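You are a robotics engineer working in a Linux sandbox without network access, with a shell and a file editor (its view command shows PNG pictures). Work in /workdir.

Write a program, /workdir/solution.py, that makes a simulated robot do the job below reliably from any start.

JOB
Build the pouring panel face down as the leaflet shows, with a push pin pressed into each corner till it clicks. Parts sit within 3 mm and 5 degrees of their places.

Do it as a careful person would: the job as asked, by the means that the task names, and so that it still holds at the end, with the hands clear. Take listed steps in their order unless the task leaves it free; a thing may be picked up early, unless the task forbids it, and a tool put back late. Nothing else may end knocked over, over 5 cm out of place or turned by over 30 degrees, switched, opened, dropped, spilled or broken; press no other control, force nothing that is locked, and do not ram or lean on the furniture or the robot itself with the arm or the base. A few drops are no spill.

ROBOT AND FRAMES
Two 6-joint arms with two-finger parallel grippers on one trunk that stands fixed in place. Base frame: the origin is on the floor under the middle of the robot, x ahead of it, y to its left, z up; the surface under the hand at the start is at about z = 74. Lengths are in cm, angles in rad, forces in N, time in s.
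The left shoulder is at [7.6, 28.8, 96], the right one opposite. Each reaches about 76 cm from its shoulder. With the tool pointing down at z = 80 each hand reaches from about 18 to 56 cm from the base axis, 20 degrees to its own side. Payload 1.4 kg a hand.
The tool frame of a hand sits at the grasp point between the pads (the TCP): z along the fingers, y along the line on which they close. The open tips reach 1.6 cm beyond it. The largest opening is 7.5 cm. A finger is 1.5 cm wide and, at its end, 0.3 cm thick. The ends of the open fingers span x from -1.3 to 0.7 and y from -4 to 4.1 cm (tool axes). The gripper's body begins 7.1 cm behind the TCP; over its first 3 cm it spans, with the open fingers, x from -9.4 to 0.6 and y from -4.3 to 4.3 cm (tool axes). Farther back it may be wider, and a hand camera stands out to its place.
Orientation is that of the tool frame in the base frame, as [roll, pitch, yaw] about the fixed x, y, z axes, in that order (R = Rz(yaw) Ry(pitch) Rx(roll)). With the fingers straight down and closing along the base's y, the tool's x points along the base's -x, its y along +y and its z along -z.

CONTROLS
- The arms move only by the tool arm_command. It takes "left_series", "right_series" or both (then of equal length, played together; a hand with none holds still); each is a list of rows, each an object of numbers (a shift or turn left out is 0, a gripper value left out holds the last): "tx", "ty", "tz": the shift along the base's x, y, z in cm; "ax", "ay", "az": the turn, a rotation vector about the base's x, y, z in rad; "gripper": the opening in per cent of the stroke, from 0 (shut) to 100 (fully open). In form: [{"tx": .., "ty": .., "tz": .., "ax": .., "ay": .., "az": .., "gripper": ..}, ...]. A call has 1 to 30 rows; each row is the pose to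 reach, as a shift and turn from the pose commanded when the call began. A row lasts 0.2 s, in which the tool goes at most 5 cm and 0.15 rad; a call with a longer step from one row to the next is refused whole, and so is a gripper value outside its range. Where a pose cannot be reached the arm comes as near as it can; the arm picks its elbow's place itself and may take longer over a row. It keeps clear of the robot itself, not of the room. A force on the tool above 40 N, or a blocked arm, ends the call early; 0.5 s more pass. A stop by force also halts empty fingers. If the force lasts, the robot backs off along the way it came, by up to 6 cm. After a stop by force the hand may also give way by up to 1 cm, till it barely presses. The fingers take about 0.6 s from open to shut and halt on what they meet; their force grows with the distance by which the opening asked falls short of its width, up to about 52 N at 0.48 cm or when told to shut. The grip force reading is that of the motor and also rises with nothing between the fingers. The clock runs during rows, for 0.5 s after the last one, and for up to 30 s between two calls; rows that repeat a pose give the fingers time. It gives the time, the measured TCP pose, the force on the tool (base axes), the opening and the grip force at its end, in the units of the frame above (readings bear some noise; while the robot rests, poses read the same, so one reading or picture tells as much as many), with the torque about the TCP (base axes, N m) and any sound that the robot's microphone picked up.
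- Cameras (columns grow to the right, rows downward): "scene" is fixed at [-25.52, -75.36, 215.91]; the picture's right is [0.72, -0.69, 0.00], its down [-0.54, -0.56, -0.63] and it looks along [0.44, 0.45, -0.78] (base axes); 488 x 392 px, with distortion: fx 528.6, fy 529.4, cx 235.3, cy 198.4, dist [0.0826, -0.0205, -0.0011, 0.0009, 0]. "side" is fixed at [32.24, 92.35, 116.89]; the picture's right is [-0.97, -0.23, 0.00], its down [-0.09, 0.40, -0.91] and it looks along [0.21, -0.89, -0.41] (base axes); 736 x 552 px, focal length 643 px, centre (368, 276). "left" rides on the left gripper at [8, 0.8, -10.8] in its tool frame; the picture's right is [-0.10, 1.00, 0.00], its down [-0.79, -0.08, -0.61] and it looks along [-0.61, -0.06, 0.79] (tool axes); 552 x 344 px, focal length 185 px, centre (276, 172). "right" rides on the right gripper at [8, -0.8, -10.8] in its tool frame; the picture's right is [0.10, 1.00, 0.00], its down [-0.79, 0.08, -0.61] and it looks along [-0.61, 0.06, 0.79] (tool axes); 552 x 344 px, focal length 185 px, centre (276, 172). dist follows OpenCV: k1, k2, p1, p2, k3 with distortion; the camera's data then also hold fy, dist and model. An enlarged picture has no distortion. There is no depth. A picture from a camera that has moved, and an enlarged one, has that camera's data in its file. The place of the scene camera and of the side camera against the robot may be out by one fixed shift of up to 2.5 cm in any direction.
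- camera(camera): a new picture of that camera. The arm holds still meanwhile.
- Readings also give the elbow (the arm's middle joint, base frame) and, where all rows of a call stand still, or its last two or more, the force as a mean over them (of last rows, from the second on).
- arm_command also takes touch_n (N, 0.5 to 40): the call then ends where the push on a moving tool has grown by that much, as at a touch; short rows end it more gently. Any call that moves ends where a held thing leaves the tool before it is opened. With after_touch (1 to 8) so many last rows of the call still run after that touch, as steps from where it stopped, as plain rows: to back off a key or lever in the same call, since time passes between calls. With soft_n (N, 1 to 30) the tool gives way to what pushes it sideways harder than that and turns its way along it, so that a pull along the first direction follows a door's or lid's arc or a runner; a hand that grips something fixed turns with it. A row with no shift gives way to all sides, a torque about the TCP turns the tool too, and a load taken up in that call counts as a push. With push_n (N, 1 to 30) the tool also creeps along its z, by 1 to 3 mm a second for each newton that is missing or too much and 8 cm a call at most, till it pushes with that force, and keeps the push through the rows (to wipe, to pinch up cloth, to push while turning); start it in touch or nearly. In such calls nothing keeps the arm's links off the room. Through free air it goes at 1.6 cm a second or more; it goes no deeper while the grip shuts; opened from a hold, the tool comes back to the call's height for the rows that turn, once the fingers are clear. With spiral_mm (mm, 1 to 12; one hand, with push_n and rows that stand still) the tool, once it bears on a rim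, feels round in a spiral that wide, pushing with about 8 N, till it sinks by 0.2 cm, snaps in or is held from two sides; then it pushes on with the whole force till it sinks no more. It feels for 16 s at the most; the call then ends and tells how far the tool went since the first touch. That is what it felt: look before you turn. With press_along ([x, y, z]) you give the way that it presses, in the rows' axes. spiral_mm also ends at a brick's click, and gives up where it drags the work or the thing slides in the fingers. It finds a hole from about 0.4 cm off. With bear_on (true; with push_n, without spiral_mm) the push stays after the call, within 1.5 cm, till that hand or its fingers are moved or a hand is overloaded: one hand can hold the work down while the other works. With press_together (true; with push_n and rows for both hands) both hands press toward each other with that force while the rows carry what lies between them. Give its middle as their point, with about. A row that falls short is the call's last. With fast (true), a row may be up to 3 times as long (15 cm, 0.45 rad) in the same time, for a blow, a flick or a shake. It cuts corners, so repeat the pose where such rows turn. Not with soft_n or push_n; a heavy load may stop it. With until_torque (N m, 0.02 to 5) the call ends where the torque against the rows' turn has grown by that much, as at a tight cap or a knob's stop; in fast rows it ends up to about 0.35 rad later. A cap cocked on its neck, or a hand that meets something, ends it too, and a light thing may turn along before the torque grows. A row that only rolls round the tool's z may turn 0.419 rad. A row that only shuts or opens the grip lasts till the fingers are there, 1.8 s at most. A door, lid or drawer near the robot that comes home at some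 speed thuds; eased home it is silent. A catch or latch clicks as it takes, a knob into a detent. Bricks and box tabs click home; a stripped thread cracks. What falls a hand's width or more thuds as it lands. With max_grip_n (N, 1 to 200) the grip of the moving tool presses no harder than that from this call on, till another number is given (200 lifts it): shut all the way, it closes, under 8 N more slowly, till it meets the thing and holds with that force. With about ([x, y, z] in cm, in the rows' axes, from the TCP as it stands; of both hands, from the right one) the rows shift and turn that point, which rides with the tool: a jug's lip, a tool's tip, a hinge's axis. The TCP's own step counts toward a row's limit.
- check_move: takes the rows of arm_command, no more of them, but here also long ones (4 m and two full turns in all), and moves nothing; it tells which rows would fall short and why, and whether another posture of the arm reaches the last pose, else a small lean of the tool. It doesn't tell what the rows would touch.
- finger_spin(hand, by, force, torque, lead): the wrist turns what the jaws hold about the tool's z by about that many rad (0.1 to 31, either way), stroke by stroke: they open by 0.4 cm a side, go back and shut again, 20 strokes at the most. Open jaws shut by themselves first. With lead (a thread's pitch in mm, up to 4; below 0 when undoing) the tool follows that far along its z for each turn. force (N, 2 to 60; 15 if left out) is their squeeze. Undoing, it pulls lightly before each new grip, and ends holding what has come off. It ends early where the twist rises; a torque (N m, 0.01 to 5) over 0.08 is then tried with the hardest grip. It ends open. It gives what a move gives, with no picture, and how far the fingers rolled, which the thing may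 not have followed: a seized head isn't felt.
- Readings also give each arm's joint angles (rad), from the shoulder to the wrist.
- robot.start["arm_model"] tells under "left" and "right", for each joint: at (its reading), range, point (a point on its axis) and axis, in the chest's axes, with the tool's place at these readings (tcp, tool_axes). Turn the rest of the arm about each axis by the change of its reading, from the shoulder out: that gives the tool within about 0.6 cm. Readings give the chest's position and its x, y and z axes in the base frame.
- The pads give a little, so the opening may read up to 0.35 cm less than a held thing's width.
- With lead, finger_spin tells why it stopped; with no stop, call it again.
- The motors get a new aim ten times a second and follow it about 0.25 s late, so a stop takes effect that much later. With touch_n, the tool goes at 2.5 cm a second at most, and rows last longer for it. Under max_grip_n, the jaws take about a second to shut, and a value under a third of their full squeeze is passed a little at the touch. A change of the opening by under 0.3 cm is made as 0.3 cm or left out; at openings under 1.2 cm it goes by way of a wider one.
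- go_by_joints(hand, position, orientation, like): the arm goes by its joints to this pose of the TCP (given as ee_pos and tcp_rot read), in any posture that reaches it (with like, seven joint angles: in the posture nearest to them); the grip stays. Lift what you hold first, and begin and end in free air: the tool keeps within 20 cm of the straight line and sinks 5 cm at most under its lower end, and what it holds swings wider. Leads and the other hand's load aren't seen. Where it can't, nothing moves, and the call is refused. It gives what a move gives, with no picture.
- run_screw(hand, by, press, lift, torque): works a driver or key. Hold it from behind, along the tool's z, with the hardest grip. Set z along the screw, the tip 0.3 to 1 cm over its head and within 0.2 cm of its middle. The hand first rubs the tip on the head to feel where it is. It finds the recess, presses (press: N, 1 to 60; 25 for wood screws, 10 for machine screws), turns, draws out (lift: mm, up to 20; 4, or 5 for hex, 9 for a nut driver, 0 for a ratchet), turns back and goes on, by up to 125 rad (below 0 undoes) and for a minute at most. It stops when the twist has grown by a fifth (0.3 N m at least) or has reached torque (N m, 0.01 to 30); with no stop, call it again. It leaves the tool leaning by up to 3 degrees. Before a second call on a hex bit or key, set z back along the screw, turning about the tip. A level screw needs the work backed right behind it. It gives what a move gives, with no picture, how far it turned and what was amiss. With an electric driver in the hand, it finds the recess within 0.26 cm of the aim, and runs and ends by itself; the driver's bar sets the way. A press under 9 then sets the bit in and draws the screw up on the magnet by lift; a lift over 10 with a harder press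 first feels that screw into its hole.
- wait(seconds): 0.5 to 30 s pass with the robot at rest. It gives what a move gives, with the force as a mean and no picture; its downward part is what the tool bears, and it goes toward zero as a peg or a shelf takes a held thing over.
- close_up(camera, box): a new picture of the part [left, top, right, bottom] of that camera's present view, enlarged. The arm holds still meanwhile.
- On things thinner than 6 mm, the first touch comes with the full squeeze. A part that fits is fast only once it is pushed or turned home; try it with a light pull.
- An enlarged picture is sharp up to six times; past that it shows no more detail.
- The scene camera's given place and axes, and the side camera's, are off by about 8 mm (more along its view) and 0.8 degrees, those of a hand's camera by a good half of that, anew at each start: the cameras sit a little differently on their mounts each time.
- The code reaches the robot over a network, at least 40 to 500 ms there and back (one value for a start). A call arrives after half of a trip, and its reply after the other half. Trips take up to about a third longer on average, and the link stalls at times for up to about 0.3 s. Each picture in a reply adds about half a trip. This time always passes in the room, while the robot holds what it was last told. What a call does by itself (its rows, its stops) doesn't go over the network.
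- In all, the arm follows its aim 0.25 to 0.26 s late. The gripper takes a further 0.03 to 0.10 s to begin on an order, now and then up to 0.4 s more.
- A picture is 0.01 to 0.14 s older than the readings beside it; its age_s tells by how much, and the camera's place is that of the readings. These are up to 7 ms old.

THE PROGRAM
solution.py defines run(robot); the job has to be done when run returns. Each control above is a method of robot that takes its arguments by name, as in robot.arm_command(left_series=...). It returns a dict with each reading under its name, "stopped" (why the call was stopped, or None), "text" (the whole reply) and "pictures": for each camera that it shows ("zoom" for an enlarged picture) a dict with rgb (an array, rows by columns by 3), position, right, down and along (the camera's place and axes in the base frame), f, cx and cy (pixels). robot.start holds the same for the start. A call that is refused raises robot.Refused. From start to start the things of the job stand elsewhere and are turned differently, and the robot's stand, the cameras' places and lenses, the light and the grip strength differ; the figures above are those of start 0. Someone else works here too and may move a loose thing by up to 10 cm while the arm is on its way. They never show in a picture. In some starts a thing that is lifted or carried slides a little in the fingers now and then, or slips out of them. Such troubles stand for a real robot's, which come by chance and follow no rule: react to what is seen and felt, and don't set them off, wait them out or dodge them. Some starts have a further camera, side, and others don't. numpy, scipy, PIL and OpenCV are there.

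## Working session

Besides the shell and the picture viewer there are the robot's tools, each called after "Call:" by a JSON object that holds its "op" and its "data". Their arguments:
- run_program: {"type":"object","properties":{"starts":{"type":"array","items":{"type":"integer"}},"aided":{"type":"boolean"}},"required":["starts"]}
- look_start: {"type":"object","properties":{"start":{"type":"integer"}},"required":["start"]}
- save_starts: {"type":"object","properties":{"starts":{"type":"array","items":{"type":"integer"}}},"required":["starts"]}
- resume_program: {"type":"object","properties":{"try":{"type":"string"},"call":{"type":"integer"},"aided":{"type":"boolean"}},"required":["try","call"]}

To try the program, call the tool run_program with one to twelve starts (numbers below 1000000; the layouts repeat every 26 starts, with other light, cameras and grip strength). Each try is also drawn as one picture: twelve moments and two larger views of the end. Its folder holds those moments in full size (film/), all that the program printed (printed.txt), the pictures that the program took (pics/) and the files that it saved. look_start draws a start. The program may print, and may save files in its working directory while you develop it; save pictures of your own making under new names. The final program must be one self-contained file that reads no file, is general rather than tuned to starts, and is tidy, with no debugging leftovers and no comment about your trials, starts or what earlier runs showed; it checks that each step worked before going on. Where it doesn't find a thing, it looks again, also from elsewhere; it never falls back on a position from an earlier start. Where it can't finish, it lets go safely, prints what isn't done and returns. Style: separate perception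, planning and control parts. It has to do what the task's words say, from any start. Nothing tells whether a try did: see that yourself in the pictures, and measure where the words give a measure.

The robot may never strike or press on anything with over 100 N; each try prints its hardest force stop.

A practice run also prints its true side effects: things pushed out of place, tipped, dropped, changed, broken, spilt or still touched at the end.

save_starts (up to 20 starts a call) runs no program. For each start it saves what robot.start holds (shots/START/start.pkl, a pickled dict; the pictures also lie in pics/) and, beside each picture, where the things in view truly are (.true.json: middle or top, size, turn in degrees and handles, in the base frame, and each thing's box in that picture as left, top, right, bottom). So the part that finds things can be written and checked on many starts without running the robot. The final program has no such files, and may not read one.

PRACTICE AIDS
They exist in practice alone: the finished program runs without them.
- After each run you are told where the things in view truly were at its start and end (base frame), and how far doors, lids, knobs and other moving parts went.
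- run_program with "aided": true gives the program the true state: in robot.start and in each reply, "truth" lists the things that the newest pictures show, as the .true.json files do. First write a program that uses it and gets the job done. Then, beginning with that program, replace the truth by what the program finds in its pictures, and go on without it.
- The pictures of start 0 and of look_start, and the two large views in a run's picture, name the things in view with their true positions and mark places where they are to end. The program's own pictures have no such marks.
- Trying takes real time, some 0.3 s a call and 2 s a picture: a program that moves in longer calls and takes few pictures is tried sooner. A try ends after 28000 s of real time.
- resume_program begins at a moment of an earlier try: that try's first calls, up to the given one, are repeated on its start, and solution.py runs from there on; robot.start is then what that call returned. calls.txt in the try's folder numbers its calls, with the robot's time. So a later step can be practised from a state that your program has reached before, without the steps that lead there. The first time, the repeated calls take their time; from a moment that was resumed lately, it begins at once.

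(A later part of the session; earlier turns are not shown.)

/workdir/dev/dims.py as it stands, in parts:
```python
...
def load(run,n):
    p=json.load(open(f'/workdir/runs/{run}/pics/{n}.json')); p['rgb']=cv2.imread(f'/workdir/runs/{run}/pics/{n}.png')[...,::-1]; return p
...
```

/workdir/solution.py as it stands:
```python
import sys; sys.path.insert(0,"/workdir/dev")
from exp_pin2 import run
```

```bash
cd /workdir; cat src/e_kinematics.py src/f_plan.py src/g_control.py dev/build.py
```

```text
# =============================================================== kinematics

SHOULDER_OUT, UPPER_ARM, FOREARM, FOREARM_OFFSET, WRIST = 2.0, 26.4, 24.5, 6.0, 7.4
WRIST_TO_TCP = np.array([4.4, 0.0, 16.63])
LINK_MASSES = ((1, (0, 0, 13), 1.2), (2, (-5, 0, 12), 1.0), (3, (0, 0, 5), 0.45), (4, (0, 0, 3), 0.35),
               (5, (0, 0, 8), 0.7))

# What the motors' readings leave out, each with its usual size and its spread.
ZERO, BASE, SAG, PLAY, MOUNT = slice(0, 6), slice(6, 12), slice(12, 16), 16, slice(17, 23)
ERROR_MEAN = np.r_[np.zeros(10), -DEG, 0, np.array([0.05, 0.05, 0.55, 1.1, 0.15]) * DEG, np.zeros(6)]
ERROR_SPREAD = np.r_[np.array([0.5, 0.6, 0.6, 3, 3, 3]) * DEG, 1.2, 0.8, 0.5, np.array([0.3, 0.6, 0.6]) * DEG,
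                     np.array([0.03, 0.07, 0.12, 0.35, 0.03]) * DEG, 0.4, 0.4, 0.5, np.full(3, 0.4 * DEG)]


def read_pose(reply, name):
    return make_pose(Rotation.from_euler('xyz', reply[name + '_tcp_rot']).as_matrix(), reply[name + '_ee_pos'])


def tool_pose(at, yaw=0.0, lean=0.0):
    """Fingers down and the camera behind them, facing yaw; lean swings the fingers that way."""
    return make_pose(rot_z(yaw) @ rot_y(-lean) @ np.diag([-1.0, 1.0, -1.0]), at)


class Arm:
    """One arm: as its motors see it (frames, solve), and as it truly stands (links, tool, motors_for)."""

    def __init__(self, name, start):
        model = start['arm_model'][name]
        self.name = name
        self.side = -1 if name == 'left' else 1
        self.low, self.high = np.delete(model['range'], 2, axis=0).T
        self.root = np.array(start['chest position']) + [*model['point'][0][:2], model['point'][1][2]]
        self.errors = ERROR_MEAN.copy()
        self.nominal_mount = inverse(read_pose(start, name)) @ picture_pose(start['pictures'][name])

    def frames(self, angles):
        q = np.moveaxis(angles, -1, 0)
        steps = (make_pose(rot_z(self.side * q[0]), self.root),
                 make_pose(rot_y(q[1]), (SHOULDER_OUT, 0, 0)),
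                 make_pose(rot_y(q[2]), (0, 0, UPPER_ARM)),
                 make_pose(rot_y(q[3]), (-FOREARM_OFFSET, 0, FOREARM)),
                 make_pose(rot_x(self.side * (q[4] - np.pi / 2)), (0, 0, WRIST)),
                 make_pose(rot_z(self.side * q[5])),
                 make_pose(at=WRIST_TO_TCP))
        return list(itertools.accumulate(steps, np.matmul))

    def solve(self, pose):
        """The joint angles for a tool pose, elbow up; beyond its length the arm is stretched straight."""
        wrist = pose[..., :3, 3] - pose[..., :3, :3] @ WRIST_TO_TCP - self.root
        heading = np.arctan2(wrist[..., 1], wrist[..., 0])
        local = rot_z(-heading) @ pose[..., :3, :3]
        pitch = np.arctan2(local[..., 0, 2], local[..., 2, 2]) % (2 * np.pi)
        swing = -np.arcsin(np.clip(local[..., 1, 2], -1, 1))
        roll = yaw_of(rot_x(-swing) @ rot_y(-pitch) @ local)
        out = norm(wrist[..., :2]) - SHOULDER_OUT - WRIST * np.sin(pitch)
        up = wrist[..., 2] - WRIST * np.cos(pitch)
        forearm = np.hypot(FOREARM, FOREARM_OFFSET)
        cosine = np.clip((out ** 2 + up ** 2 - UPPER_ARM ** 2 - forearm ** 2) / (2 * UPPER_ARM * forearm), -1, 1)
        bend = np.arccos(cosine)
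        shoulder = np.arctan2(out, up) - np.arctan2(forearm * np.sin(bend), UPPER_ARM + forearm * cosine)
        elbow = bend + np.arctan2(FOREARM_OFFSET, FOREARM)
        return np.stack([self.side * heading, shoulder, elbow, pitch - shoulder - elbow,
                         np.pi / 2 + self.side * swing, self.side * roll], -1)

    def slack(self, q, errors):
        """How far the links stand from the motors' angles."""
        frames = self.frames(q)
        slack = errors[ZERO] + np.zeros_like(q)
        for joint, give in zip((1, 2, 3, 4), errors[SAG]):
            axis = frames[4][..., :3, 0] * self.side if joint == 4 else frames[0][..., :3, 1]
            lever = sum(mass * (carry(frames[link], at) - frames[joint][..., :3, 3])
                        for link, at, mass in LINK_MASSES if link >= joint)
            slack[..., joint] += give * 0.098 * (lever[..., 0] * axis[..., 1] - lever[..., 1] * axis[..., 0])
        return slack

    def base_error(self, errors):
        return nudged(make_pose(at=self.root), errors[BASE]) @ make_pose(at=-self.root)

    def links(self, q, play=0.0, errors=None):
        """The true frames; play, from -1 to 1, tells on which side the first joint's gear bears."""
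        errors = self.errors if errors is None else errors
        angles = q + self.slack(q, errors)
        angles[..., 0] -= play * errors[PLAY]
        base = self.base_error(errors)
        return [base @ frame for frame in self.frames(angles)]

    def tool(self, q, play=0.0):
        return self.links(q, play)[-1]

    def mount(self, errors=None):
        """The camera's pose in the tool frame."""
        return nudged(self.nominal_mount, (self.errors if errors is None else errors)[MOUNT])

    def motors_for(self, pose, rough=False):
        angles = self.solve(inverse(self.base_error(self.errors)) @ pose)
        q = angles - self.errors[ZERO]
        return q if rough else angles - self.slack(q, self.errors)


class Calibration:
    """Learns an arm's errors from how its camera saw the panel; with anchored, the panel's place is known."""

    SIGHTING_DOUBT = spread(0.06, 0.002)

    def __init__(self, arm, panel, anchored):
        self.arm, self.panel = arm, panel
        self.mean = np.r_[ERROR_MEAN, panel.pose[:2, 3], yaw_of(panel.pose)]
        self.spread = np.r_[ERROR_SPREAD, np.array([6, 6, 0.2]) * (1e-4 if anchored else 1)]
        self.state = np.zeros(len(self.mean))
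        self.covariance = np.eye(len(self.mean))
        self.sightings = []

    def unpack(self, state):
        *errors, x, y, yaw = self.mean + self.spread * state
        return np.array(errors), flat_pose(x, y, PANEL_Z, yaw)

    def predict(self, state, q, play):
        errors, panel = self.unpack(state)
        return inverse(panel) @ self.arm.links(q, play, errors)[-1] @ self.arm.mount(errors)

    def doubt(self, q):
        """The covariance of the camera's pose against the panel at these joint angles."""
        trials = np.array([self.predict(self.state + step, q, 0.0) for step in 1e-3 * np.eye(len(self.state))])
        slope = step_between(self.panel.pose @ self.predict(self.state, q, 0.0), self.panel.pose @ trials) / 1e-3
        return np.einsum('a...i,ab,b...j->...ij', slope, self.covariance, slope, optimize=True)

    def add(self, q, play, camera, doubt):
        weight = np.linalg.cholesky(np.linalg.inv(doubt + self.SIGHTING_DOUBT))
        self.sightings.append((q, play, inverse(self.panel.pose) @ camera, weight))
        qs, plays, seen, weights = map(np.array, zip(*self.sightings))

        def misses(state):
            steps = step_between(self.panel.pose @ self.predict(state, qs, plays), self.panel.pose @ seen)
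            scaled = (steps[:, None] @ weights)[:, 0]
            return np.r_[(scaled / (1 + (scaled ** 2).sum(1, keepdims=True) / 100) ** 0.25).ravel(), state]

        best = least_squares(misses, self.state, method='lm', xtol=1e-3, ftol=1e-3)
        self.state, self.covariance = best.x, np.linalg.inv(best.jac.T @ best.jac)
        self.arm.errors, self.panel.pose = self.unpack(self.state)
        self.misfit = norm(best.fun[:6 * len(qs)].reshape(-1, 6))


# ================================================================= planning

def strain(arm, poses):
    """How awkward each tool pose is for the arm; infinite where it is out of reach."""
    q = arm.motors_for(poses, rough=True)
    low, high = np.maximum(arm.low, (-1.9, -0.6, 0.42, -9, -9, -9)), np.minimum(arm.high, (1.9, 9, 2.7, 9, 9, 9))
    room = np.minimum(q - low, high - q)
    cost = (soft(room, 0.35, 0) ** 2).sum(-1)
    return np.where(room.min(-1) > 0.06, cost, np.inf)


def arm_balls(links):
    """Middles and radii of balls that cover the arm behind the fingers."""
    shoulder, elbow, wrist, knuckle, flange, tool = links[1:]
    balls = [(shoulder, (0, 0, z), 5.0) for z in (13, 20, 26)]
    balls += [(elbow, (-FOREARM_OFFSET, 0, z), 4.2) for z in (3, 10, 17, 24)]
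    balls += [(wrist, (0, 0, 4), 3.8), (knuckle, (0, 0, 0), 3.5), (knuckle, (-4.5, 0, 0), 3.5), (flange, (0, 0, 4.5), 3.2),
              (tool, (2, 0, -12.4), 1.2), (tool, (5.5, 0, -12.4), 1.2)]
    return np.stack([carry(frame, at) for frame, at, _ in balls], -2), np.array([radius for *_, radius in balls])


# ================================================================== control

class Trouble(Exception):
    """A step did not go as planned."""


class Hand:
    """Moves one arm and its fingers, and takes pictures with its camera."""

    ROW_KEYS = ('tx', 'ty', 'tz', 'ax', 'ay', 'az')

    def __init__(self, robot, name):
        self.robot, self.name = robot, name
        self.arm = Arm(name, robot.start)
        self.q = self.aim = self.goal = self.arm.solve(read_pose(robot.start, name))
        self.play = 0.0
        self.gain = 1.0
        self.load = None
        self.note(robot.start)
        picture = robot.start['pictures'][name]
        self.lens = dict(picture, rgb=np.zeros_like(picture['rgb']))

    def note(self, reply):
        q = self.arm.solve(read_pose(reply, self.name))
        self.play = float(np.clip(self.play + (q[0] - self.q[0]) / self.arm.errors[PLAY], -1, 1))
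        self.q, self.reply = q, reply
        self.gap = reply[self.name + '_finger_gap']
        self.pose = self.arm.tool(q, self.play)

    def send(self, aims, gap=None, **options):
        """Plays one row for each set of joint angles."""
        for begin in range(0, len(aims), 30):
            chunk = np.array(aims[begin:begin + 30])
            steps = step_between(self.arm.frames(self.aim)[-1], self.arm.frames(chunk)[-1])
            rows = [dict(zip(self.ROW_KEYS, map(float, step))) for step in steps]
            if gap is not None:
                rows[0]['gripper'] = float(np.clip(100 * gap / FULL_GAP, 0, 100))
            self.note(self.robot.arm_command(**{self.name + '_series': rows}, **options))
            self.aim = chunk[-1]
            if self.reply['stopped']:
                self.aim = self.goal = self.q
                raise Trouble(f'the {self.name} arm was stopped: {self.reply["stopped"]}')

    def follow(self, path, pace=1.0, rest=2, keep_trim=False, **options):
        """Runs along joint angles, easing in and out. The trim is what the aim needs beyond the goal."""
        trim = (self.aim - self.goal) * keep_trim
        corners = np.vstack([self.aim, np.array(path) + trim])
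        fine = np.vstack([np.linspace(a, b, 12, endpoint=False) for a, b in zip(corners, corners[1:])] + [corners[-1]])
        poses = self.arm.frames(fine)[-1]
        steps = step_between(poses[:-1], poses[1:])
        effort = np.max([norm(steps[:, :3]) / 4, norm(steps[:, 3:]) / 0.12, np.abs(np.diff(fine, axis=0)).max(1) / 0.12], 0)
        done = np.r_[0, np.cumsum(effort / pace + 1e-9)]
        count = int(done[-1]) + 1 + 2 * (done[-1] > 1.5)
        speed = np.minimum(np.minimum(np.arange(count), np.arange(count)[::-1]) + 1, 3)
        times = np.r_[np.cumsum(speed) / speed.sum(), np.ones(rest)] * done[-1]
        self.goal = np.array(path[-1])
        self.send(np.array([np.interp(times, done, joint) for joint in fine.T]).T, **options)

    def slide(self, pose, pace=0.4, keep_trim=True, **options):
        """Takes the tool straight to a pose."""
        start = self.arm.tool(self.goal)
        step = step_between(start, pose)
        count = int(max(norm(step[:3]), norm(step[3:]) * 10)) + 1
        poses = np.array([nudged(start, step * (k + 1) / count) for k in range(count)])
        self.follow(self.arm.motors_for(poses), pace, keep_trim=keep_trim, **options)

    def miss(self, pose, points):
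        """Where points of the tool frame are, less where they would be at pose."""
        return carry(self.pose, points) - carry(pose, points)

    def settle(self, pose, points=((0, 0, 0),), within=0.08, tries=6):
        """Makes up for the joints' friction, till the points are that near their places."""
        self.goal = self.arm.motors_for(pose)
        for _ in range(tries):
            if norm(self.miss(pose, points) * (1, 1, 0.6)).max() < within:
                return True
            error = self.goal - self.q
            error[0] += self.play * self.arm.errors[PLAY]
            self.send([self.aim + np.clip(0.6 * error, -0.02, 0.02)] * 3)
        return False

    def grip(self, gap, force=200):
        self.send([self.aim] * 4, gap=gap, max_grip_n=force)

    def camera(self):
        mount = self.arm.mount()
        return Camera(self.pose @ mount, [(hand_shape(round(self.gap + 0.1, 1), self.arm.side), inverse(mount))])

    def look(self, points=None, camera=None, margin=1.0):
        """A picture; with points, enlarged to the part of the view that holds them and a margin."""
        camera = camera or self.camera()
        if points is None:
            return View(self.robot.camera(camera=self.name)['pictures'][self.name], camera, self.gain)
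        whole = View(self.lens, camera)
        pixels, depth = whole.project(np.atleast_2d(points))
        pixels = np.clip(pixels, 0, whole.size)
        low, high = pixels.min(0), pixels.max(0)
        share = np.clip(((high - low + 2 * margin * whole.focal / max(depth.min(), 8)) / whole.size).max(), 1 / 6, 1)
        corner = np.clip((low + high - share * whole.size) / 2, 0, (1 - share) * whole.size)
        box = [int(v) for v in (*corner, *(corner + share * whole.size))]
        return View(self.robot.close_up(camera=self.name, box=box)['pictures']['zoom'], camera, self.gain)
import glob,sys
src=''.join(open(f).read() for f in sorted(glob.glob('/workdir/src/*.py')))
open('/workdir/dev/sol.py','w').write(src)
if len(sys.argv)>1:
    if sys.argv[1]=='final': open('/workdir/solution.py','w').write(src)
    else: open('/workdir/solution.py','w').write(src+'\n'+open(sys.argv[1]).read())
```

```bash
cd /workdir; cat dev/xp.py dev/exp_cal.py dev/calfull.py dev/exp_pin.py dev/exp_press.py dev/viz.py dev/mont.py; ls runs tmp shots/0 shots/0/pics
```

```text
"""helpers for experiments"""
import sys; sys.path.insert(0,'/workdir/dev')
from sol import *
import sol,pickle,viz,time
from mont import mont
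np.set_printoptions(suppress=True,linewidth=200,precision=2)
IMS=[]
def show(view,fitted,scene,label=''):
    im=viz.draw(view,fitted,scene); im=cv2.resize(im,(552,344)); cv2.putText(im,str(label),(4,16),0,.5,(0,255,255),1); IMS.append(im)
def save(name='m.png',cols=3): mont(list(IMS),cols,name,1400//cols)
def hands(robot,start):
    A=pickle.load(open('/workdir/tmp/arms.pkl','rb')); H={}
    base=pickle.load(open(f'/workdir/shots/{start}/start.pkl','rb')); now=robot.start; robot.start=base
    for n in ('left','right'):
        H[n]=h=Hand(robot,n); h.arm.errors=A[start,n].errors; h.note(now); h.aim=h.goal=h.q
    return H
def park(h): h.follow([h.arm.solve(tool_pose([22,-52*h.arm.side,100],-.9*h.arm.side))])
def go(h,M,**k): h.follow([h.arm.motors_for(M)],**k)
def side(robot,pt,w=4,cam='side',label=''):
    p=robot.start['pictures'][cam] if cam in robot.start.get('pictures',{}) else robot.camera(camera=cam)['pictures'][cam]
    v=View(p,Camera(picture_pose(p))); u,d=v.project(np.array(pt,float)); s=max(w*v.focal/d,v.size[0]/24)
    b=np.r_[np.clip(u-[s,s*.623],0,v.size-1),np.clip(u+[s,s*.623],0,v.size-1)]
    z=robot.close_up(camera=cam,box=[int(x) for x in b])['pictures']['zoom']; im=cv2.resize(z['rgb'][...,::-1].copy(),(552,344)); cv2.putText(im,str(label),(4,16),0,.5,(0,255,255),1); IMS.append(im)
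def rep(h,tag=''):
    r=h.reply; extra=[l for l in r['text'].split('\n') if not l.startswith(('left_','right_','clock','chest')) and 'allow a turn' not in l]
    print(tag,'pos',h.pose[:3,3],'gap',h.gap,'grip',r[h.name+'_finger_force'],'F',r[h.name+'_force'],'lag',(h.aim-h.q)*1000,extra)
KP=np.array([80,80,75,10,10,10.])
def jac(h): return step_between(h.arm.frames(h.q)[-1],h.arm.frames(h.q+1e-4*np.eye(6))[-1])/1e-4
def lag_for(h,F,at=None):
    r=(np.zeros(3) if at is None else h.pose[:3,:3]@at)/100; F=np.array(F,float)
    return jac(h)@np.r_[F/100,np.cross(r,F)]/KP
def sync(h,M):
    q=h.arm.motors_for(M); P=h.arm.frames(q)[-1]
    h.note(h.robot.go_by_joints(hand=h.name,position=list(map(float,P[:3,3])),orientation=list(map(float,Rotation.from_matrix(P[:3,:3]).as_euler('xyz'))),like=list(map(float,np.insert(q,2,0))))); h.aim=h.goal=q
def ok(h,M):
    assert np.isfinite(strain(h.arm,M)),h.arm.motors_for(M); return M
def inhand(h,pin,scene,cov,label,draw=True):
    v=h.look(pin.corners(),margin=1.5); f=Fit([v],[pin],scene,{pin:cov},reach=30,guesses=100)
    if draw: show(v,[pin],scene,label)
    g=inverse(h.pose)@pin.pose; print(label,'support',np.array(f.support()),'head in tool',carry(g,[0,0,2.85]),'angle',round(np.degrees(np.arctan2(g[0,2],-g[2,2])),1),'root',pin.pose[:3,3],'axis',pin.pose[:3,2]); return g
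from k0 import *
import pickle
HP=np.array([[0,0,1.6],[-9.4,6,-7.1],[-9.4,-6,-7.1],[10,3,-10],[10,-3,-10],[8,0,-8],[1,6,-7],[1,-6,-7]])
def run(robot):
    b=Bot(robot); rng=np.random.default_rng(int(abs(robot.start['left_ee_pos'][0])*100))
    pan=[t for t in robot.start['truth'] if t['name']=='birch panel'][0]; pc=np.array(pan['centre']); pc[2]=74.9
    X={}
    for h in SG:
        p=robot.start['pictures'][h]; X[h]=inv(read(robot.start,h))@T(np.c_[p['right'],p['down'],p['along']],p['position'])
    park={h:tool([22,-52*SG[h],100],yaw=-.9*SG[h]) for h in SG}
    for h in SG: b.jump(h,park[h])
    log=[]
    for h in SG:
        n=0
        while n<36:
            M=tool([rng.uniform(24,60),pc[1]+rng.uniform(-25,25),rng.uniform(82,102)],rng.uniform(-2.2,2.2),rng.uniform(-.6,.75),rng.uniform(-.15,.15))
            q=ik(h,M)
            if q is None or q[2]<.4 or q[2]>2.5: continue
            P=HP@M[:3,:3].T+M[:3,3]
            if P[:,2].min()<81 or P[:,0].max()>pc[0]+17 or P[:,0].min()<20: continue
            C=inv(M@X[h]); cs=np.array([pc+[a*10,c*12.7,0] for a in(-1,1) for c in(-1,1)])@C[:3,:3].T+C[:3,3]
            uv=cs[:,:2]/cs[:,2:]*184.7+[276,172]
            ok=(cs[:,2]>3)&(uv[:,0]>10)&(uv[:,0]<540)&(uv[:,1]>10)&(uv[:,1]<240)
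            if ok.sum()<4: continue
            q0=ik(h,b.cmd[h],False)
            bad=False
            for t in np.linspace(0,1,12):
                F=fk(h,q0+(q-q0)*t); P=HP@F[:3,:3].T+F[:3,3]
                if P[:,2].min()<80 or P[:,0].max()>pc[0]+18 or (n>0 and P[:,0].min()<18): bad=True
            if bad: continue
            n+=1
            r=b.goq(h,q); 
            if r['stopped']: b.jump(h,M)
            r1=robot.wait(seconds=.5)
            box=[max(0,uv[:,0].min()-30),max(0,uv[:,1].min()-30),min(552,uv[:,0].max()+30),min(344,uv[:,1].max()+30)]
            z=robot.close_up(camera=h,box=[int(v) for v in box])
            log.append(dict(h=h,q=q,q0=q0,r0=r,r=r1,pic=z['pictures']['zoom'],kind='go'))
            if n%3==0:
                amp=np.array([.012,.02,.025,.02,.015,.015])
                seq=[fk(h,q+amp*s*a) for a,s in zip(np.linspace(1,0,9)[:-1],[1,-1]*4) for _ in range(2)]+[M]
                r=b.rows(h,seq); r1=robot.wait(seconds=.5)
                z=robot.close_up(camera=h,box=[int(v) for v in box])
                log.append(dict(h=h,q=q,q0=q0,r0=r,r=r1,pic=z['pictures']['zoom'],kind='dither'))
            if n%6==0: robot.camera(camera=h)
        b.jump(h,park[h])
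    pickle.dump(dict(log=log,pan=pan,start=robot.start),open('log.pkl','wb'))
"""full offline calibration from a fit.pkl"""
from sol import *
import pickle
def calfull(run,h):
    D=pickle.load(open(f'{run}/log.pkl','rb')); L=[e for e in pickle.load(open(f'{run}/fit.pkl','rb')) if e['h']==h]
    a=Arm(h,D['start']); Q=[a.solve(read_pose(e['r'],h)) for e in L]; P=[np.sign(e['q']-e['q0'])[0]*(e['kind']=='go') for e in L]
    def res(z):
        x=ERROR_MEAN+z*ERROR_SPREAD
        return np.r_[np.concatenate([step_between(a.links(q,p,x)[-1]@a.mount(x),e['true'])*[1,1,1,30,30,30]/.06 for q,p,e in zip(Q,P,L)]),z]
    r=least_squares(res,np.zeros(23),loss='soft_l1'); a.errors=ERROR_MEAN+r.x*ERROR_SPREAD
    return a,r
if __name__=='__main__':
    np.set_printoptions(suppress=True,linewidth=200,precision=1)
    out={}
    for s in (0,1,8):
        for h in('left','right'):
            a,r=calfull(f'/workdir/runs/006_start{s}',h); print(s,h,r.fun[:-23].reshape(-1,6).std(0),r.x); out[s,h]=a
    pickle.dump(out,open('/workdir/tmp/arms.pkl','wb'))
from xp import *
def inhand(h,pin,scene,cov,label,draw=True):
    v=h.look(pin.corners(),margin=1.5); f=Fit([v],[pin],scene,{pin:cov},reach=30,guesses=100)
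    if draw: show(v,[pin],scene,label)
    g=inverse(h.pose)@pin.pose; print(label,'support',np.array(f.support()),'head in tool',carry(g,[0,0,2.85]),'axis',g[:3,2],round(np.degrees(np.arctan2(g[0,2],-g[2,2])),1),'sd',np.sqrt(np.diag(f.doubt(pin)))*[10,10,10,57,57,57]); return g
def ok(h,M):
    assert np.isfinite(strain(h.arm,M)),h.arm.motors_for(M); return M
def run(robot):
  try:
    H=hands(robot,1); park(H['left']); h=H['right']
    panel=Body(PANEL,flat_pose(47,2,PANEL_Z)); mat=Body(MAT_SHAPE,flat_pose(47,2,TABLE_Z)); pin=Body(PIN,lying_pin(31.95,-19.4,74,99*DEG)); scene=[panel,mat,pin]
    def grasp():
        G=tool_pose([0,0,0],yaw_of(pin.pose@make_pose(rot_y(-np.pi/2))),-35*DEG)
        return ok(h,shifted(G,carry(pin.pose,[0,0,2.85])-G[:3,:3]@[-.15,0,.8]))
    go(h,raised(grasp(),7),gap=4.5)
    v=h.look(pin.corners()); f=Fit([v],[pin],scene,{pin:spread(.6,.08,.1,.01)},reach=40,guesses=100); print(f.support(),pin.middle)
    h.slide(raised(grasp(),1.5)); h.settle(raised(grasp(),1.5)); rep(h,'above')
    v=h.look(pin.corners()); f=Fit([v],[pin],scene,{pin:spread(.2,.03,.1,.01)},reach=20,guesses=100); show(v,[pin],scene,'low'); print(f.support(),pin.middle)
    G=grasp(); h.slide(G); print(h.miss(G,[[0,0,0]])); print(h.settle(G),h.miss(G,[[0,0,0]])); side(robot,pin.middle,8)
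    h.grip(0,30); rep(h,'gripped'); g=inhand(h,pin,scene,spread(.2,.1),'gripped',0)
    h.slide(raised(G,12)); pin.pose=h.pose@g; g=inhand(h,pin,scene,spread(.2,.1),'lifted'); rep(h)
    def target(z):
        top=carry(panel.pose,[*DOWELS[2],DOWEL_HEIGHT]); R=tool_pose([0,0,0],0*DEG,60*DEG)[:3,:3]; R=turn_onto(R@g[:3,2],UP)@R
        return ok(h,make_pose(R,top+z*UP-R@carry(g,[0,0,-NEEDLE])))
    go(h,target(8)); 
    for z in (3,.5):
        h.slide(target(z)); h.settle(target(z)); pin.pose=h.pose@g; g=inhand(h,pin,scene,spread(.1,.05),f'at {z}',0)
        cam=h.camera(); vs=[h.look(panel.corners(),cam),h.look(carry(panel.pose,[*DOWELS[2],DOWEL_HEIGHT]),cam,4)]
        f=Fit(vs,[panel],scene,{panel:spread(.2,.005)},reach=12,guesses=50); print('panel',f.support(),panel.pose[:3,3]); show(vs[0],[panel],scene); show(vs[1],[panel,pin],scene)
    tip=[carry(g,[0,0,-NEEDLE])]
    h.slide(target(.3)); print(h.settle(target(.3),tip),h.miss(target(.3),tip))
    for z in (0,-.3,-.6,-.9,-1.2,-1.8,-2.4):
        h.slide(target(z)); print(z,h.miss(target(0),tip)); rep(h)
        if z in (0,-.6,-1.2,-2.4): pin.pose=h.pose@g; inhand(h,pin,scene,spread(.2,.05),f'in {z}')
    h.grip(4); rep(h,'open'); h.slide(shifted(h.pose,-4*h.pose[:3,2]+3*UP),keep_trim=False); side(robot,pin.middle,8,label='released')
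    top=carry(panel.pose,[*DOWELS[2],DOWEL_HEIGHT]); go(h,tool_pose(top+[0,0,9],0,.3),gap=0)
    v=h.look(pin.corners()); f=Fit([v],[pin],scene,{pin:spread(.3,.05)},reach=30,guesses=100); show(v,[pin],scene,'stands'); print(f.support(),pin.pose[:3,3]-top,pin.pose[:3,2])
    head=carry(pin.pose,[0,0,PIN_HEIGHT]); M=tool_pose(head+[.14,0,FINGER_TIP+.5]); h.slide(M); h.settle(M)
    for z in (.5,1,1.5,2,3,4,5,6):
        h.slide(raised(M,-z)); rep(h,f'press {z}')
    side(robot,pin.middle,8,label='pressed'); h.slide(raised(M,4))
  finally: save(cols=4)
from xp import *
def jac(h): return step_between(h.arm.frames(h.q)[-1],h.arm.frames(h.q+1e-4*np.eye(6))[-1])/1e-4
def run(robot):
    H=hands(robot,1); park(H['left']); h=H['right']; KP=np.array([80,80,80,40,10,10.])
    def sync(M):
        q=h.arm.motors_for(M); P=h.arm.frames(q)[-1]
        h.note(robot.go_by_joints(hand=h.name,position=list(map(float,P[:3,3])),orientation=list(map(float,Rotation.from_matrix(P[:3,:3]).as_euler('xyz'))),like=list(map(float,np.insert(q,2,0))))); h.aim=h.goal=q
    def line(tag):
        r=h.reply; tau=jac(h)@np.r_[np.array(r.get('right_mean force',r['right_force']))/100,r['right_ft_torque']]
        extra=[l[:150] for l in r['text'].split('\n') if not l.startswith(('left_','right_','clock','chest')) and 'allow a turn' not in l]
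        print(tag,h.pose[:3,3],np.array(r['right_force']),'lag',((h.aim-h.q)*1000).round(),'tau',tau,extra)
    for yaw,lean,xy in ((0,0,(45,0)),(1.2,45*DEG,(47,5))):
        M=tool_pose([0,0,0],yaw,lean); M=shifted(M,[*xy,PANEL_Z-carry(M,hand_shape(0.,1).skin)[:,2].min()])
        go(h,raised(M,8),gap=0); h.slide(raised(M,.3)); h.settle(raised(M,.3)); h.slide(raised(M,-.5)); line('touch'); a0=h.aim
        tip=carry(inverse(M),[*xy,PANEL_Z]); J=jac(h); q0=h.q
        for F in (4,8,14,20,28):
            h.follow([q0+J@np.r_[0,0,-F/100,0,0,0]/KP],.3,rest=3); line(f'JT {F}')
        h.send([h.aim]*3); line('still')
        h.follow([a0],.4); line('back'); sync(raised(M,2)); h.slide(raised(M,-.3)); line('touch')
        for F in (10,25):
            t=h.reply['clock']; h.send([h.aim]*15,push_n=F,press_along=[0,0,-1]); line(f'push {F} {h.reply["clock"]-t:.1f}s')
        h.send([h.aim]*3); line('still')
        h.slide(raised(M,4),keep_trim=False); line('up'); sync(raised(M,8))
import cv2,numpy as np
from mont import mont
def draw(view,fitted,scene,scale=1,S=None):
    import sol as S0
    S=S or S0
    im=np.clip(view.image[...,::-1],0,255).astype(np.uint8).copy()
    if scale!=1: im=cv2.resize(im,None,fx=scale,fy=scale,interpolation=cv2.INTER_CUBIC)
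    if not fitted: return im
    m=S.Matches(view,fitted,scene,3,4)
    ag=(S.soft(m.weights,0.05,.4)*np.exp(-.5*(m.offsets/.9)**2)).max(1,initial=0)
    for u,a in zip(m.pixels,ag):
        p=tuple(((u+.5)*scale-.5).round().astype(int)); cv2.circle(im,p,0 if scale==1 else 1,(255,255,0) if a>.5 else (255,0,255),-1)
    return im
import sys,cv2,numpy as np
def mont(files,cols,out,w=None,labels=None):
    ims=[cv2.imread(f) if isinstance(f,str) else f for f in files]
    h0,w0=ims[0].shape[:2]
    w=w or w0; h=int(h0*w/w0)
    ims=[cv2.resize(i,(w,h),interpolation=cv2.INTER_AREA if i.shape[1]>w else cv2.INTER_CUBIC) for i in ims]
    if labels:
        for i,l in zip(ims,labels): cv2.putText(i,str(l),(4,16),0,0.5,(0,255,255),1)
    while len(ims)%cols: ims.append(np.zeros_like(ims[0]))
    cv2.imwrite(out,np.vstack([np.hstack(ims[i:i+cols]) for i in range(0,len(ims),cols)]))
if __name__=='__main__':
    fs=sys.argv[4:]
    mont(fs,int(sys.argv[2]),sys.argv[1],int(sys.argv[3]) or None,[f.split('/')[-1][:-4] if 'shots' not in f else f.split('/')[1] for f in fs])
runs:
002_start1
004_start1
005_start0
006_start0
006_start1
006_start8
007_start0
008_start1
009_start1
010_start1
011_start1
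012_start1
013_start1
014_start1

shots/0:
pics
start.pkl

shots/0/pics:
000_left.json
000_left.png
000_left.true.json
000_right.json
000_right.png
000_right.true.json
000_scene.json
000_scene.png
000_scene.true.json
000_side.json
000_side.png
000_side.true.json

tmp:
a.png
arms.pkl
b.png
t.py
```

```bash
cd /workdir; cat shots/0/pics/000_scene.true.json | head -c 5000; echo; cat lay.py
```

```text
{"time_s": 0.0, "things": [{"name": "long bar", "centre": [48.2, 25.6, 75.0], "size": [25.4, 2.4, 2.0], "yaw": -2.0, "tilt": 0, "foot_top_z": [74.0, 76.0], "box": [157, 155, 218, 197]}, {"name": "short bar", "centre": [46.8, -15.7, 75.0], "size": [20.3, 2.4, 2.0], "yaw": -10.0, "tilt": 0, "foot_top_z": [74.0, 76.0], "box": [242, 228, 299, 265]}, {"name": "long bar", "centre": [31.2, 22.4, 75.0], "size": [25.4, 2.4, 2.0], "yaw": -84.0, "tilt": 0, "foot_top_z": [74.0, 76.0], "box": [128, 185, 186, 230]}, {"name": "short bar", "centre": [42.4, -22.8, 75.0], "size": [20.3, 2.4, 2.0], "yaw": 173.0, "tilt": 0, "foot_top_z": [74.0, 76.0], "box": [249, 249, 305, 290]}, {"name": "corner block", "centre": [40.2, 48.9, 74.9], "size": [5.6, 5.6, 1.9], "yaw": -85.0, "tilt": 0, "foot_top_z": [74.0, 75.9], "box": [121, 141, 141, 158]}, {"name": "corner block", "centre": [48.1, 35.8, 74.9], "size": [5.6, 5.6, 1.9], "yaw": 115.0, "tilt": 0, "foot_top_z": [74.0, 75.9], "box": [159, 150, 177, 163]}, {"name": "corner block", "centre": [40.4, -34.1, 74.9], "size": [5.6, 5.6, 1.9], "yaw": 173.0, "tilt": 0, "foot_top_z": [74.0, 75.9], "box": [288, 287, 315, 309]}, {"name": "corner block", "centre": [63.6, -6.9, 74.9], "size": [5.6, 5.6, 1.9], "yaw": -136.0, "tilt": 0, "foot_top_z": [74.0, 75.9], "box": [281, 194, 295, 208]}, {"name": "blue push pin", "centre": [80.3, -24.5, 75.2], "size": [2.6, 2.6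, 4.3], "yaw": 36.0, "tilt": 95, "foot_top_z": [73.4, 76.9], "box": [356, 200, 366, 207]}, {"name": "blue push pin", "centre": [49.7, -37.0, 75.2], "size": [2.6, 2.6, 4.3], "yaw": -102.0, "tilt": 95, "foot_top_z": [73.4, 76.9], "box": [323, 279, 335, 292]}, {"name": "blue push pin", "centre": [62.1, -37.1, 75.2], "size": [2.6, 2.6, 4.3], "yaw": -127.0, "tilt": 95, "foot_top_z": [73.4, 76.9], "box": [348, 254, 362, 265]}, {"name": "blue push pin", "centre": [50.1, -29.1, 75.2], "size": [2.6, 2.6, 4.3], "yaw": -92.0, "tilt": 95, "foot_top_z": [73.4, 76.9], "box": [304, 262, 318, 272]}, {"name": "birch panel", "centre": [47.0, 7.0, 75.9], "size": [25.4, 20.3, 3.1], "yaw": -90.0, "tilt": 0, "foot_top_z": [74.3, 77.4], "box": [175, 168, 244, 243]}]}
import json,glob,pickle
for s in range(26):
    T={}
    for f in glob.glob(f'shots/{s}/pics/*.true.json'):
        for t in json.load(open(f))['things']:
            T[(t['name'],tuple(t['centre']))]=t
    d=pickle.load(open(f'shots/{s}/start.pkl','rb'))
    print('==',s,list(d['pictures']),d['left_ee_pos'],d['right_ee_pos'],d['chest position'],d['pictures']['scene']['position'],d['pictures']['scene']['rgb'].shape, d['pictures']['left']['rgb'].shape,d['pictures']['left']['f'], d['pictures'].get('side',{}).get('position'))
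    import itertools
    for n,g in itertools.groupby(sorted(T.items()),key=lambda k:k[0][0]):
        g=[x[1] for x in g]
        print('   ',n,g[0]['size'],' '.join(f"({t['centre'][0]},{t['centre'][1]},{t['centre'][2]};{t['yaw']:.0f},{t['tilt']})" for t in g))
```

View /workdir/start0/pics/000_scene.png

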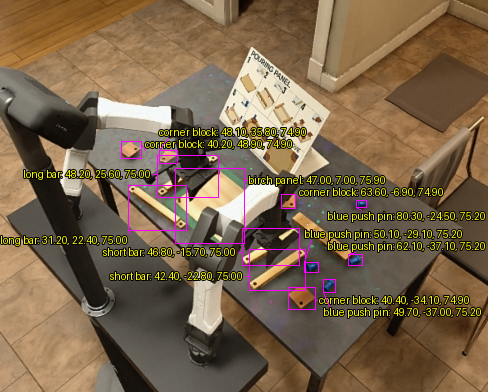

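View /workdir/start0/pics/000_left.png

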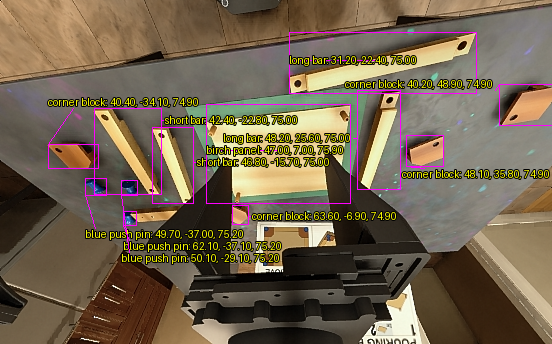

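```bash
cd /workdir; cat > dev/layouts.py <<'EOF'
import json,glob,pickle,itertools,numpy as np
def things(s):
    T={}
    for f in glob.glob(f'/workdir/shots/{s}/pics/*.true.json'):
        for t in json.load(open(f))['things']:
            T[(t['name'],tuple(t['centre']))]=t
    return list(T.values())
if __name__=='__main__':
  for s in range(26):
    d=pickle.load(open(f'/workdir/shots/{s}/start.pkl','rb'))
    out=f"{s} ch{np.round(d['chest position'][:2],0).tolist()} "
    for n,ab in (('birch panel','P'),('long bar','L'),('short bar','S'),('corner block','B'),('blue push pin','p')):
        out+=ab+':'+' '.join(f"({t['centre'][0]:.0f},{t['centre'][1]:.0f}"+(f";{t['yaw']:.0f}" if ab in 'PLS' else '')+")" for t in things(s) if t['name']==n)+' '
    print(out)
EOF
python3 dev/layouts.py; python3 -c "
import pickle,numpy as np
d=pickle.load(open('/workdir/shots/0/start.pkl','rb')); print(d.keys()); print(d['arm_model']['right'])"
```

```text
0 ch[0.0, 0.0] P:(47,7;-90) L:(48,26;-2) (31,22;-84) S:(47,-16;-10) (42,-23;173) B:(40,49) (48,36) (40,-34) (64,-7) p:(80,-24) (50,-37) (62,-37) (50,-29) 
1 ch[-0.0, 0.0] P:(47,2;-90) L:(48,22;-1) (52,28;4) S:(47,-17;0) (46,-41;173) B:(33,48) (43,38) (37,-29) (46,-23) p:(65,-10) (32,-20) (55,-27) (66,-35) 
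2 ch[-0.0, -0.0] P:(47,7;-90) L:(51,27;4) (44,33;3) S:(44,-15;0) (48,-32;64) B:(62,41) (44,55) (34,-29) (66,-42) p:(71,-16) (64,-2) (72,-22) (58,-38) 
3 ch[0.0, -0.0] P:(47,17;-90) L:(47,38;0) (43,47;6) S:(48,-8;24) (30,3;98) B:(34,61) (31,31) (70,-4) (59,-30) p:(66,20) (68,-21) (51,-21) (40,-25) 
4 ch[-0.0, 0.0] P:(42,12;-90) L:(40,33;-1) (48,40;-168) S:(40,-9;-4) (41,-15;1) B:(56,50) (29,57) (42,-29) (53,-34) p:(38,-7) (54,-23) (57,-2) (70,-23) 
5 ch[0.0, 0.0] P:(42,17;-90) L:(57,44;-84) (34,60;76) S:(29,-17;-90) (34,-2;2) B:(44,62) (37,40) (36,-18) (45,-12) p:(51,-12) (61,19) (45,-28) (63,1) 
6 ch[0.0, 0.0] P:(37,17;-90) L:(32,60;78) (45,38;-23) S:(33,-30;147) (41,-10;61) B:(57,59) (22,38) (29,-6) (47,-28) p:(56,4) (56,16) (60,-14) (55,-22) 
7 ch[0.0, -0.0] P:(37,12;-90) L:(41,32;-177) (38,43;-11) S:(33,-10;1) (34,-15;-1) B:(30,54) (40,55) (38,-31) (24,-21) p:(40,-4) (57,2) (52,12) (56,-18) 
8 ch[0.0, 0.0] P:(42,12;-90) L:(50,34;-2) (24,45;-86) S:(60,9;-95) (42,-17;-1) B:(41,43) (62,45) (50,-10) (29,-34) p:(25,-3) (63,-22) (45,-35) (26,-8) 
9 ch[-0.0, 0.0] P:(47,7;-90) L:(58,28;14) (33,40;-95) S:(45,-12;-1) (46,-22;5) B:(57,42) (44,40) (43,-31) (34,-41) p:(31,-13) (77,-21) (67,-2) (69,-26) 
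10 ch[0.0, 0.0] P:(47,12;-90) L:(48,32;2) (47,37;2) S:(44,-6;8) (71,-19;122) B:(41,44) (53,44) (35,-23) (56,-37) p:(58,-10) (64,14) (51,-12) (62,5) 
11 ch[0.0, 0.0] P:(37,12;-90) L:(44,32;-2) (33,39;-11) S:(34,-9;170) (26,-24;-128) B:(30,51) (47,48) (65,-20) (44,-22) p:(54,12) (46,-36) (59,-10) (55,-28) 
12 ch[0.0, 0.0] P:(47,17;-90) L:(59,52;3) (46,44;-4) S:(42,-2;19) (56,-34;-150) B:(47,36) (46,66) (51,-12) (49,-22) p:(68,2) (66,-8) (32,-18) (78,-17) 
13 ch[0.0, -0.0] P:(47,17;-90) L:(49,36;177) (65,56;-78) S:(46,-3;5) (40,-10;0) B:(54,48) (42,50) (36,-24) (67,12) p:(46,-28) (65,24) (74,-7) (62,-28) 
14 ch[0.0, 0.0] P:(47,7;-90) L:(50,28;-1) (51,34;7) S:(45,-14;-2) (43,-19;-5) B:(34,44) (48,48) (41,-29) (77,-14) p:(73,-26) (54,-42) (52,-26) (65,-10) 
15 ch[-0.0, -0.0] P:(42,7;-90) L:(49,30;-24) (37,41;2) S:(27,-13;99) (63,-33;70) B:(38,56) (60,16) (28,-29) (38,-16) p:(61,0) (41,-26) (50,-26) (58,-11) 
16 ch[-0.0, 0.0] P:(42,7;-90) L:(42,26;-179) (63,17;-92) S:(37,-13;-11) (40,-25;2) B:(44,35) (34,48) (52,-39) (40,-33) p:(53,-26) (66,-30) (56,-46) (55,-10) 
17 ch[0.0, -0.0] P:(52,2;-90) L:(46,22;168) (59,30;6) S:(44,-17;-3) (51,-28;-14) B:(43,48) (56,37) (75,-43) (55,-42) p:(67,-5) (36,-23) (43,-38) (79,-30) 
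18 ch[-0.0, 0.0] P:(42,12;-90) L:(61,19;-97) (53,46;-130) S:(41,-9;-1) (40,-33;177) B:(38,40) (39,60) (37,-23) (47,-17) p:(26,-10) (61,2) (56,-33) (34,-16) 
19 ch[-0.0, 0.0] P:(52,17;-90) L:(59,36;10) (56,45;-4) S:(50,-5;-7) (37,-22;93) B:(66,55) (44,65) (44,-14) (73,3) p:(76,-10) (47,-22) (52,-30) (57,-16) 
20 ch[0.0, -0.0] P: L:(48,28;-9) (58,37;175) S:(47,-14;1) (51,-19;5) B:(54,52) (44,48) (39,-26) (77,-25) p:(56,-28) (67,13) (59,-42) (42,-38) 
21 ch[-0.0, 0.0] P:(47,7;-90) L:(42,28;-2) (53,45;91) S:(31,-8;89) (47,-16;154) B:(38,36) (62,34) (34,-29) (55,-38) p:(68,-20) (68,-28) (43,-33) (46,-26) 
22 ch[0.0, -0.0] P:(52,7;-90) L:(64,30;177) (43,44;-84) S:(46,-12;169) (48,-21;-1) B:(52,55) (56,46) (75,-25) (46,-29) p:(53,-39) (36,-27) (68,-10) (41,-39) 
23 ch[0.0, 0.0] P:(47,2;-90) L:(43,21;1) (41,50;28) S:(31,-14;91) (50,-32;18) B:(44,33) (65,37) (59,-49) (71,-35) p:(34,-32) (34,-42) (65,-1) (66,-21) 
24 ch[-0.0, 0.0] P:(42,2;-90) L:(52,26;-164) (24,15;-94) S:(42,-19;2) (42,-25;180) B:(33,45) (27,33) (30,-43) (39,-47) p:(28,-20) (62,0) (39,-36) (72,-27) 
25 ch[-0.0, 0.0] P:(47,12;-90) L:(30,28;98) (48,39;163) S:(31,-4;75) (36,-31;-83) B:(69,45) (64,28) (45,-10) (52,-20) p:(65,13) (64,-27) (57,-39) (67,4) 
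dict_keys(['stopped', 'text', 'clock', 'left_ee_pos', 'left_tcp_rot', 'left_force', 'left_ft_torque', 'left_finger_gap', 'left_finger_force', 'left_joint angles', 'left_elbow', 'right_ee_pos', 'right_tcp_rot', 'right_force', 'right_ft_torque', 'right_finger_gap', 'right_finger_force', 'right_joint angles', 'right_elbow', 'chest position', 'chest axes', 'pictures', 'arm_model'])
{'at': [0.21764, 0.14591, 0.0, 1.75947, 1.23046, 1.56382, 0.21921], 'range': [[-2.58309, 3.01942], [-1.53589, 2.05949], [0.0, 0.0], [0.03491, 3.05433], [-1.53589, 1.53589], [0.03491, 3.10669], [-2.05949, 2.05949]], 'point': [[6.0, -30.0, -4.09], [7.95, -29.57, 0.0], [7.95, -29.57, 0.0], [11.7, -28.74, 26.12], [36.22, -23.31, 23.74], [40.12, -22.45, 16.37], [36.27, -23.28, 12.81]], 'axis': [[0.0, 0.0, 1.0], [-0.216, 0.9764, 0.0], [0.0, 0.0, 0.0], [-0.216, 0.9764, 0.0], [-0.216, 0.9764, 0.0], [-0.9764, -0.216, -0.0059], [0.0042, 0.0081, -1.0]], 'slides': [False, False, False, False, False, False, False], 'tcp': [31.93, -23.16, -0.3], 'tool_axes': [[-1.0, 0.0016, -0.0042], [0.0015, 1.0, 0.0081], [0.0042, 0.0081, -1.0]]}
```

```bash
cd /workdir; cat dev/exp_pin2.py; cat solution.py; ls runs/011_start1 runs/014_start1; cat runs/014_start1/printed.txt | cut -c1-220; tail -32 runs/011_start1/calls.txt | cut -c1-140
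```

```text
from xp import *
def run(robot):
  try:
    H=hands(robot,1); h=H['right']; h.aim=h.goal=h.q
    panel=Body(PANEL,flat_pose(46.9,1.98,74.79)); mat=Body(MAT_SHAPE,flat_pose(47,2,TABLE_Z)); top=carry(panel.pose,[*DOWELS[2],DOWEL_HEIGHT])
    pin=Body(PIN,make_pose(at=top+[0,0,.9])); scene=[panel,mat,pin]
    h.grip(4); rep(h,'open'); h.slide(shifted(h.pose,-4*h.pose[:3,2]+3*UP),keep_trim=False)
    go(h,tool_pose(top+[0,0,9],0,0),gap=.9); sync(h,tool_pose(top+[0,0,8],0,0))
    inhand(h,pin,scene,spread(.3,.15),'stands'); side(robot,pin.middle,5,label='released')
    head=carry(pin.pose,[0,0,PIN_HEIGHT]); M=tool_pose(head+[.14,0,FINGER_TIP]); h.slide(raised(M,.4)); h.settle(raised(M,.4)); h.slide(raised(M,-.4)); rep(h,'touch')
    M=tool_pose(np.r_[top[:2]+[.14,0],h.pose[2,3]])
    for F in (3,6,9,12,15,18,21,25,30):
        M[2,3]=h.pose[2,3]; q0=h.arm.motors_for(M)
        h.follow([q0+lag_for(h,[0,0,-F])],.3,rest=3); print(F,h.pose[2,3].round(2),[k for k in h.reply if not k.startswith(('left','right'))],repr(h.reply['text'][-150:]))
        if F==18: print(h.reply['text'])
    h.follow([h.q],.4); h.slide(raised(M,4),keep_trim=False); side(robot,pin.middle,5,label='end'); inhand(h,pin,scene,spread(.5,.15),'end')
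    M=tool_pose(carry(pin.pose,[0,0,2.85])+[.1,0,.3]); h.grip(4); h.slide(M); h.settle(M); h.grip(0,20); rep(h,'grip'); q0=h.q
    for F in (2,4,6,8,10,14):
        h.follow([q0+lag_for(h,[0,0,F])],.3,rest=3); rep(h,f'pull {F}')
    side(robot,pin.middle,5,label='pulled')
  finally: save(cols=4)
import sys; sys.path.insert(0,"/workdir/dev")
from exp_pin2 import run
runs/011_start1:
calls.txt
film
film.png
m.png
pics
printed.txt
solution.py

runs/014_start1:
calls.txt
film
film.png
m.png
pics
printed.txt
solution.py
open pos [37.41 -9.48 81.1 ] gap 3.95 grip 0.0 F [0.1, -1.1, 2.5] lag [ -2.65 -14.17   0.86  11.74  -4.86   3.38] []
stands support [  0.53 115.66] head in tool [-0.52 -0.44  4.8 ] angle -2.3 root [38.29 -9.58 78.04] axis [ 0.03 -0.06  1.  ]
touch pos [38.89 -9.59 82.93] gap 0.95 grip 0.8 F [0.4, 0.2, 3.1] lag [-2.71 19.28  8.43 -8.47 -0.72  1.07] []
3 82.89 ['stopped', 'text', 'clock', 'chest position', 'chest axes', 'pictures'] "llow a turn about the tool's z of: [1.396, -2.793]\nchest position: [-0.01, 0.0, 95.99]\nchest axes: [[1.0, 0.0, 0.0], [0.0, 1.0, 0.0], [0
6 82.8 ['stopped', 'text', 'clock', 'chest position', 'chest axes', 'pictures'] "turn about the tool's z of: [1.396, -2.793]\nchest position: [-0.02, 0.0, 95.99]\nchest axes: [[1.0, 0.0, 0.0001], [0.0, 1.0, 0.0], [-0.000
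9 82.49 ['stopped', 'text', 'clock', 'chest position', 'chest axes', 'pictures'] "turn about the tool's z of: [1.396, -2.793]\nchest position: [-0.02, 0.0, 95.99]\nchest axes: [[1.0, 0.0, 0.0001], [0.0, 1.0, 0.0], [-0.00
12 82.36 ['stopped', 'text', 'clock', 'chest position', 'chest axes', 'pictures'] "turn about the tool's z of: [1.396, -2.793]\nchest position: [-0.02, 0.0, 95.99]\nchest axes: [[1.0, 0.0, 0.0001], [0.0, 1.0, 0.0], [-0.0
15 82.26 ['stopped', 'text', 'clock', 'chest position', 'chest axes', 'pictures'] "turn about the tool's z of: [1.396, -2.793]\nchest position: [-0.02, 0.0, 95.99]\nchest axes: [[1.0, 0.0, 0.0002], [0.0, 1.0, 0.0], [-0.0
18 82.13 ['stopped', 'text', 'clock', 'chest position', 'chest axes', 'pictures'] "out the tool's z of: [1.396, -2.793]\nchest position: [-0.03, 0.0, 95.99]\nchest axes: [[1.0, 0.0, 0.0002], [0.0, 1.0, -0.0001], [-0.0002
clock: 104.7
left_ee_pos: [21.95, 52.14, 100.0]
left_tcp_rot: [3.14, 0.005, -2.248]
left_force: [0.6, -1.1, 0.0]
left_mean force: [-0.34, -0.36, -0.01]
left_ft_torque: [0.03, -0.01, -0.01]
left_finger_gap: 7.49
left_finger_force: 0.0
left_joint angles: [-0.939, 0.168, 0.0, 1.564, 1.405, 1.573, -0.045]
left_elbow: [9.81, 35.2, 121.99]
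right_ee_pos: [38.27, -9.11, 82.16]
right_tcp_rot: [-3.124, 0.056, 3.105]
right_force: [-0.2, -0.1, 16.3]
right_mean force: [1.12, 0.15, 17.34]
right_ft_torque: [0.05, 0.07, 0.01]
right_finger_gap: 0.95
right_finger_force: 0.4
right_joint angles: [0.532, 0.661, 0.0, 1.574, 0.867, 1.614, 0.569]
right_elbow: [21.72, -20.69, 116.8]
right joints allow a turn about the tool's z of: [1.396, -2.793]
chest position: [-0.03, 0.0, 95.99]
chest axes: [[1.0, 0.0, 0.0002], [0.0, 1.0, -0.0001], [-0.0002, 0.0001, 1.0]]
21 81.72 ['stopped', 'text', 'clock', 'chest position', 'chest axes', 'heard', 'pictures'] 's z of: [1.396, -2.793]\nchest position: [-0.03, 0.01, 95.99]\nchest axes: [[1.0, 0.0, 0.0002], [0.0, 1.0, -0.0001], [-0.0002, 0
25 81.63 ['stopped', 'text', 'clock', 'chest position', 'chest axes', 'pictures'] "ut the tool's z of: [1.396, -2.793]\nchest position: [-0.03, 0.01, 95.99]\nchest axes: [[1.0, 0.0, 0.0003], [0.0, 1.0, -0.0001], [-0.0003
30 81.39 ['stopped', 'text', 'clock', 'chest position', 'chest axes', 'pictures'] "ut the tool's z of: [1.396, -2.793]\nchest position: [-0.04, 0.01, 95.99]\nchest axes: [[1.0, 0.0, 0.0003], [0.0, 1.0, -0.0001], [-0.0003
end support [  0.54 119.17] head in tool [-0.34  0.27  4.9 ] angle 2.2 root [38.17 -9.48 77.16] axis [-0.02 -0.01  1.  ]
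grip pos [38.2  -9.5  80.19] gap 1.9 grip 15.9 F [-0.2, -0.4, 0.8] lag [-0.09  6.29  0.47  0.24 -0.49 -3.57] []
pull 2 pos [38.18 -9.46 80.24] gap 1.9 grip 16.1 F [-0.3, 0.2, -2.3] lag [ 2.46 -8.9  -3.58  3.38 -0.25  0.26] []
pull 4 pos [38.26 -9.45 80.45] gap 1.9 grip 16.0 F [2.4, 0.9, -3.0] lag [  1.55 -17.73   0.11  -0.95  -5.12   1.11] []
pull 6 pos [38.24 -9.44 80.55] gap 1.9 grip 15.7 F [1.3, 1.2, -3.1] lag [  1.81 -22.31  -8.41   6.39  -7.49  -0.78] []
pull 8 pos [38.28 -9.41 80.99] gap 1.9 grip 16.4 F [1.6, 0.1, -3.7] lag [  2.17 -22.11  -9.97   2.82  -9.74  -0.44] []
pull 10 pos [38.46 -9.31 81.55] gap 1.9 grip 16.3 F [1.7, 0.9, -3.2] lag [  1.3  -19.93  -8.87  -0.23 -13.62  -1.02] []
pull 14 pos [38.53 -9.2  82.28] gap 1.9 grip 16.2 F [-0.5, -0.5, -3.5] lag [  2.15 -23.41 -13.36  -6.22 -15.61   0.14] []
42 67.5 s arm_command
43 67.9 s close_up
44 69.5 s arm_command
45 71.0 s arm_command
46 71.4 s close_up
47 73.0 s arm_command
48 74.5 s arm_command
49 74.9 s close_up
50 76.6 s arm_command
51 78.0 s arm_command
52 78.4 s close_up
53 80.5 s arm_command
54 83.6 s arm_command
55 83.9 s close_up
56 87.6 s arm_command
57 88.0 s close_up
58 91.3 s arm_command
59 92.8 s arm_command
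60 94.2 s arm_command
61 95.7 s arm_command
62 97.2 s arm_command
63 98.6 s arm_command
64 100.1 s arm_command
65 101.6 s arm_command
66 103.1 s arm_command
67 104.5 s arm_command
68 106.0 s arm_command
69 107.5 s arm_command
70 109.0 s arm_command
71 110.4 s arm_command
72 110.8 s close_up
73 114.1 s arm_command
```

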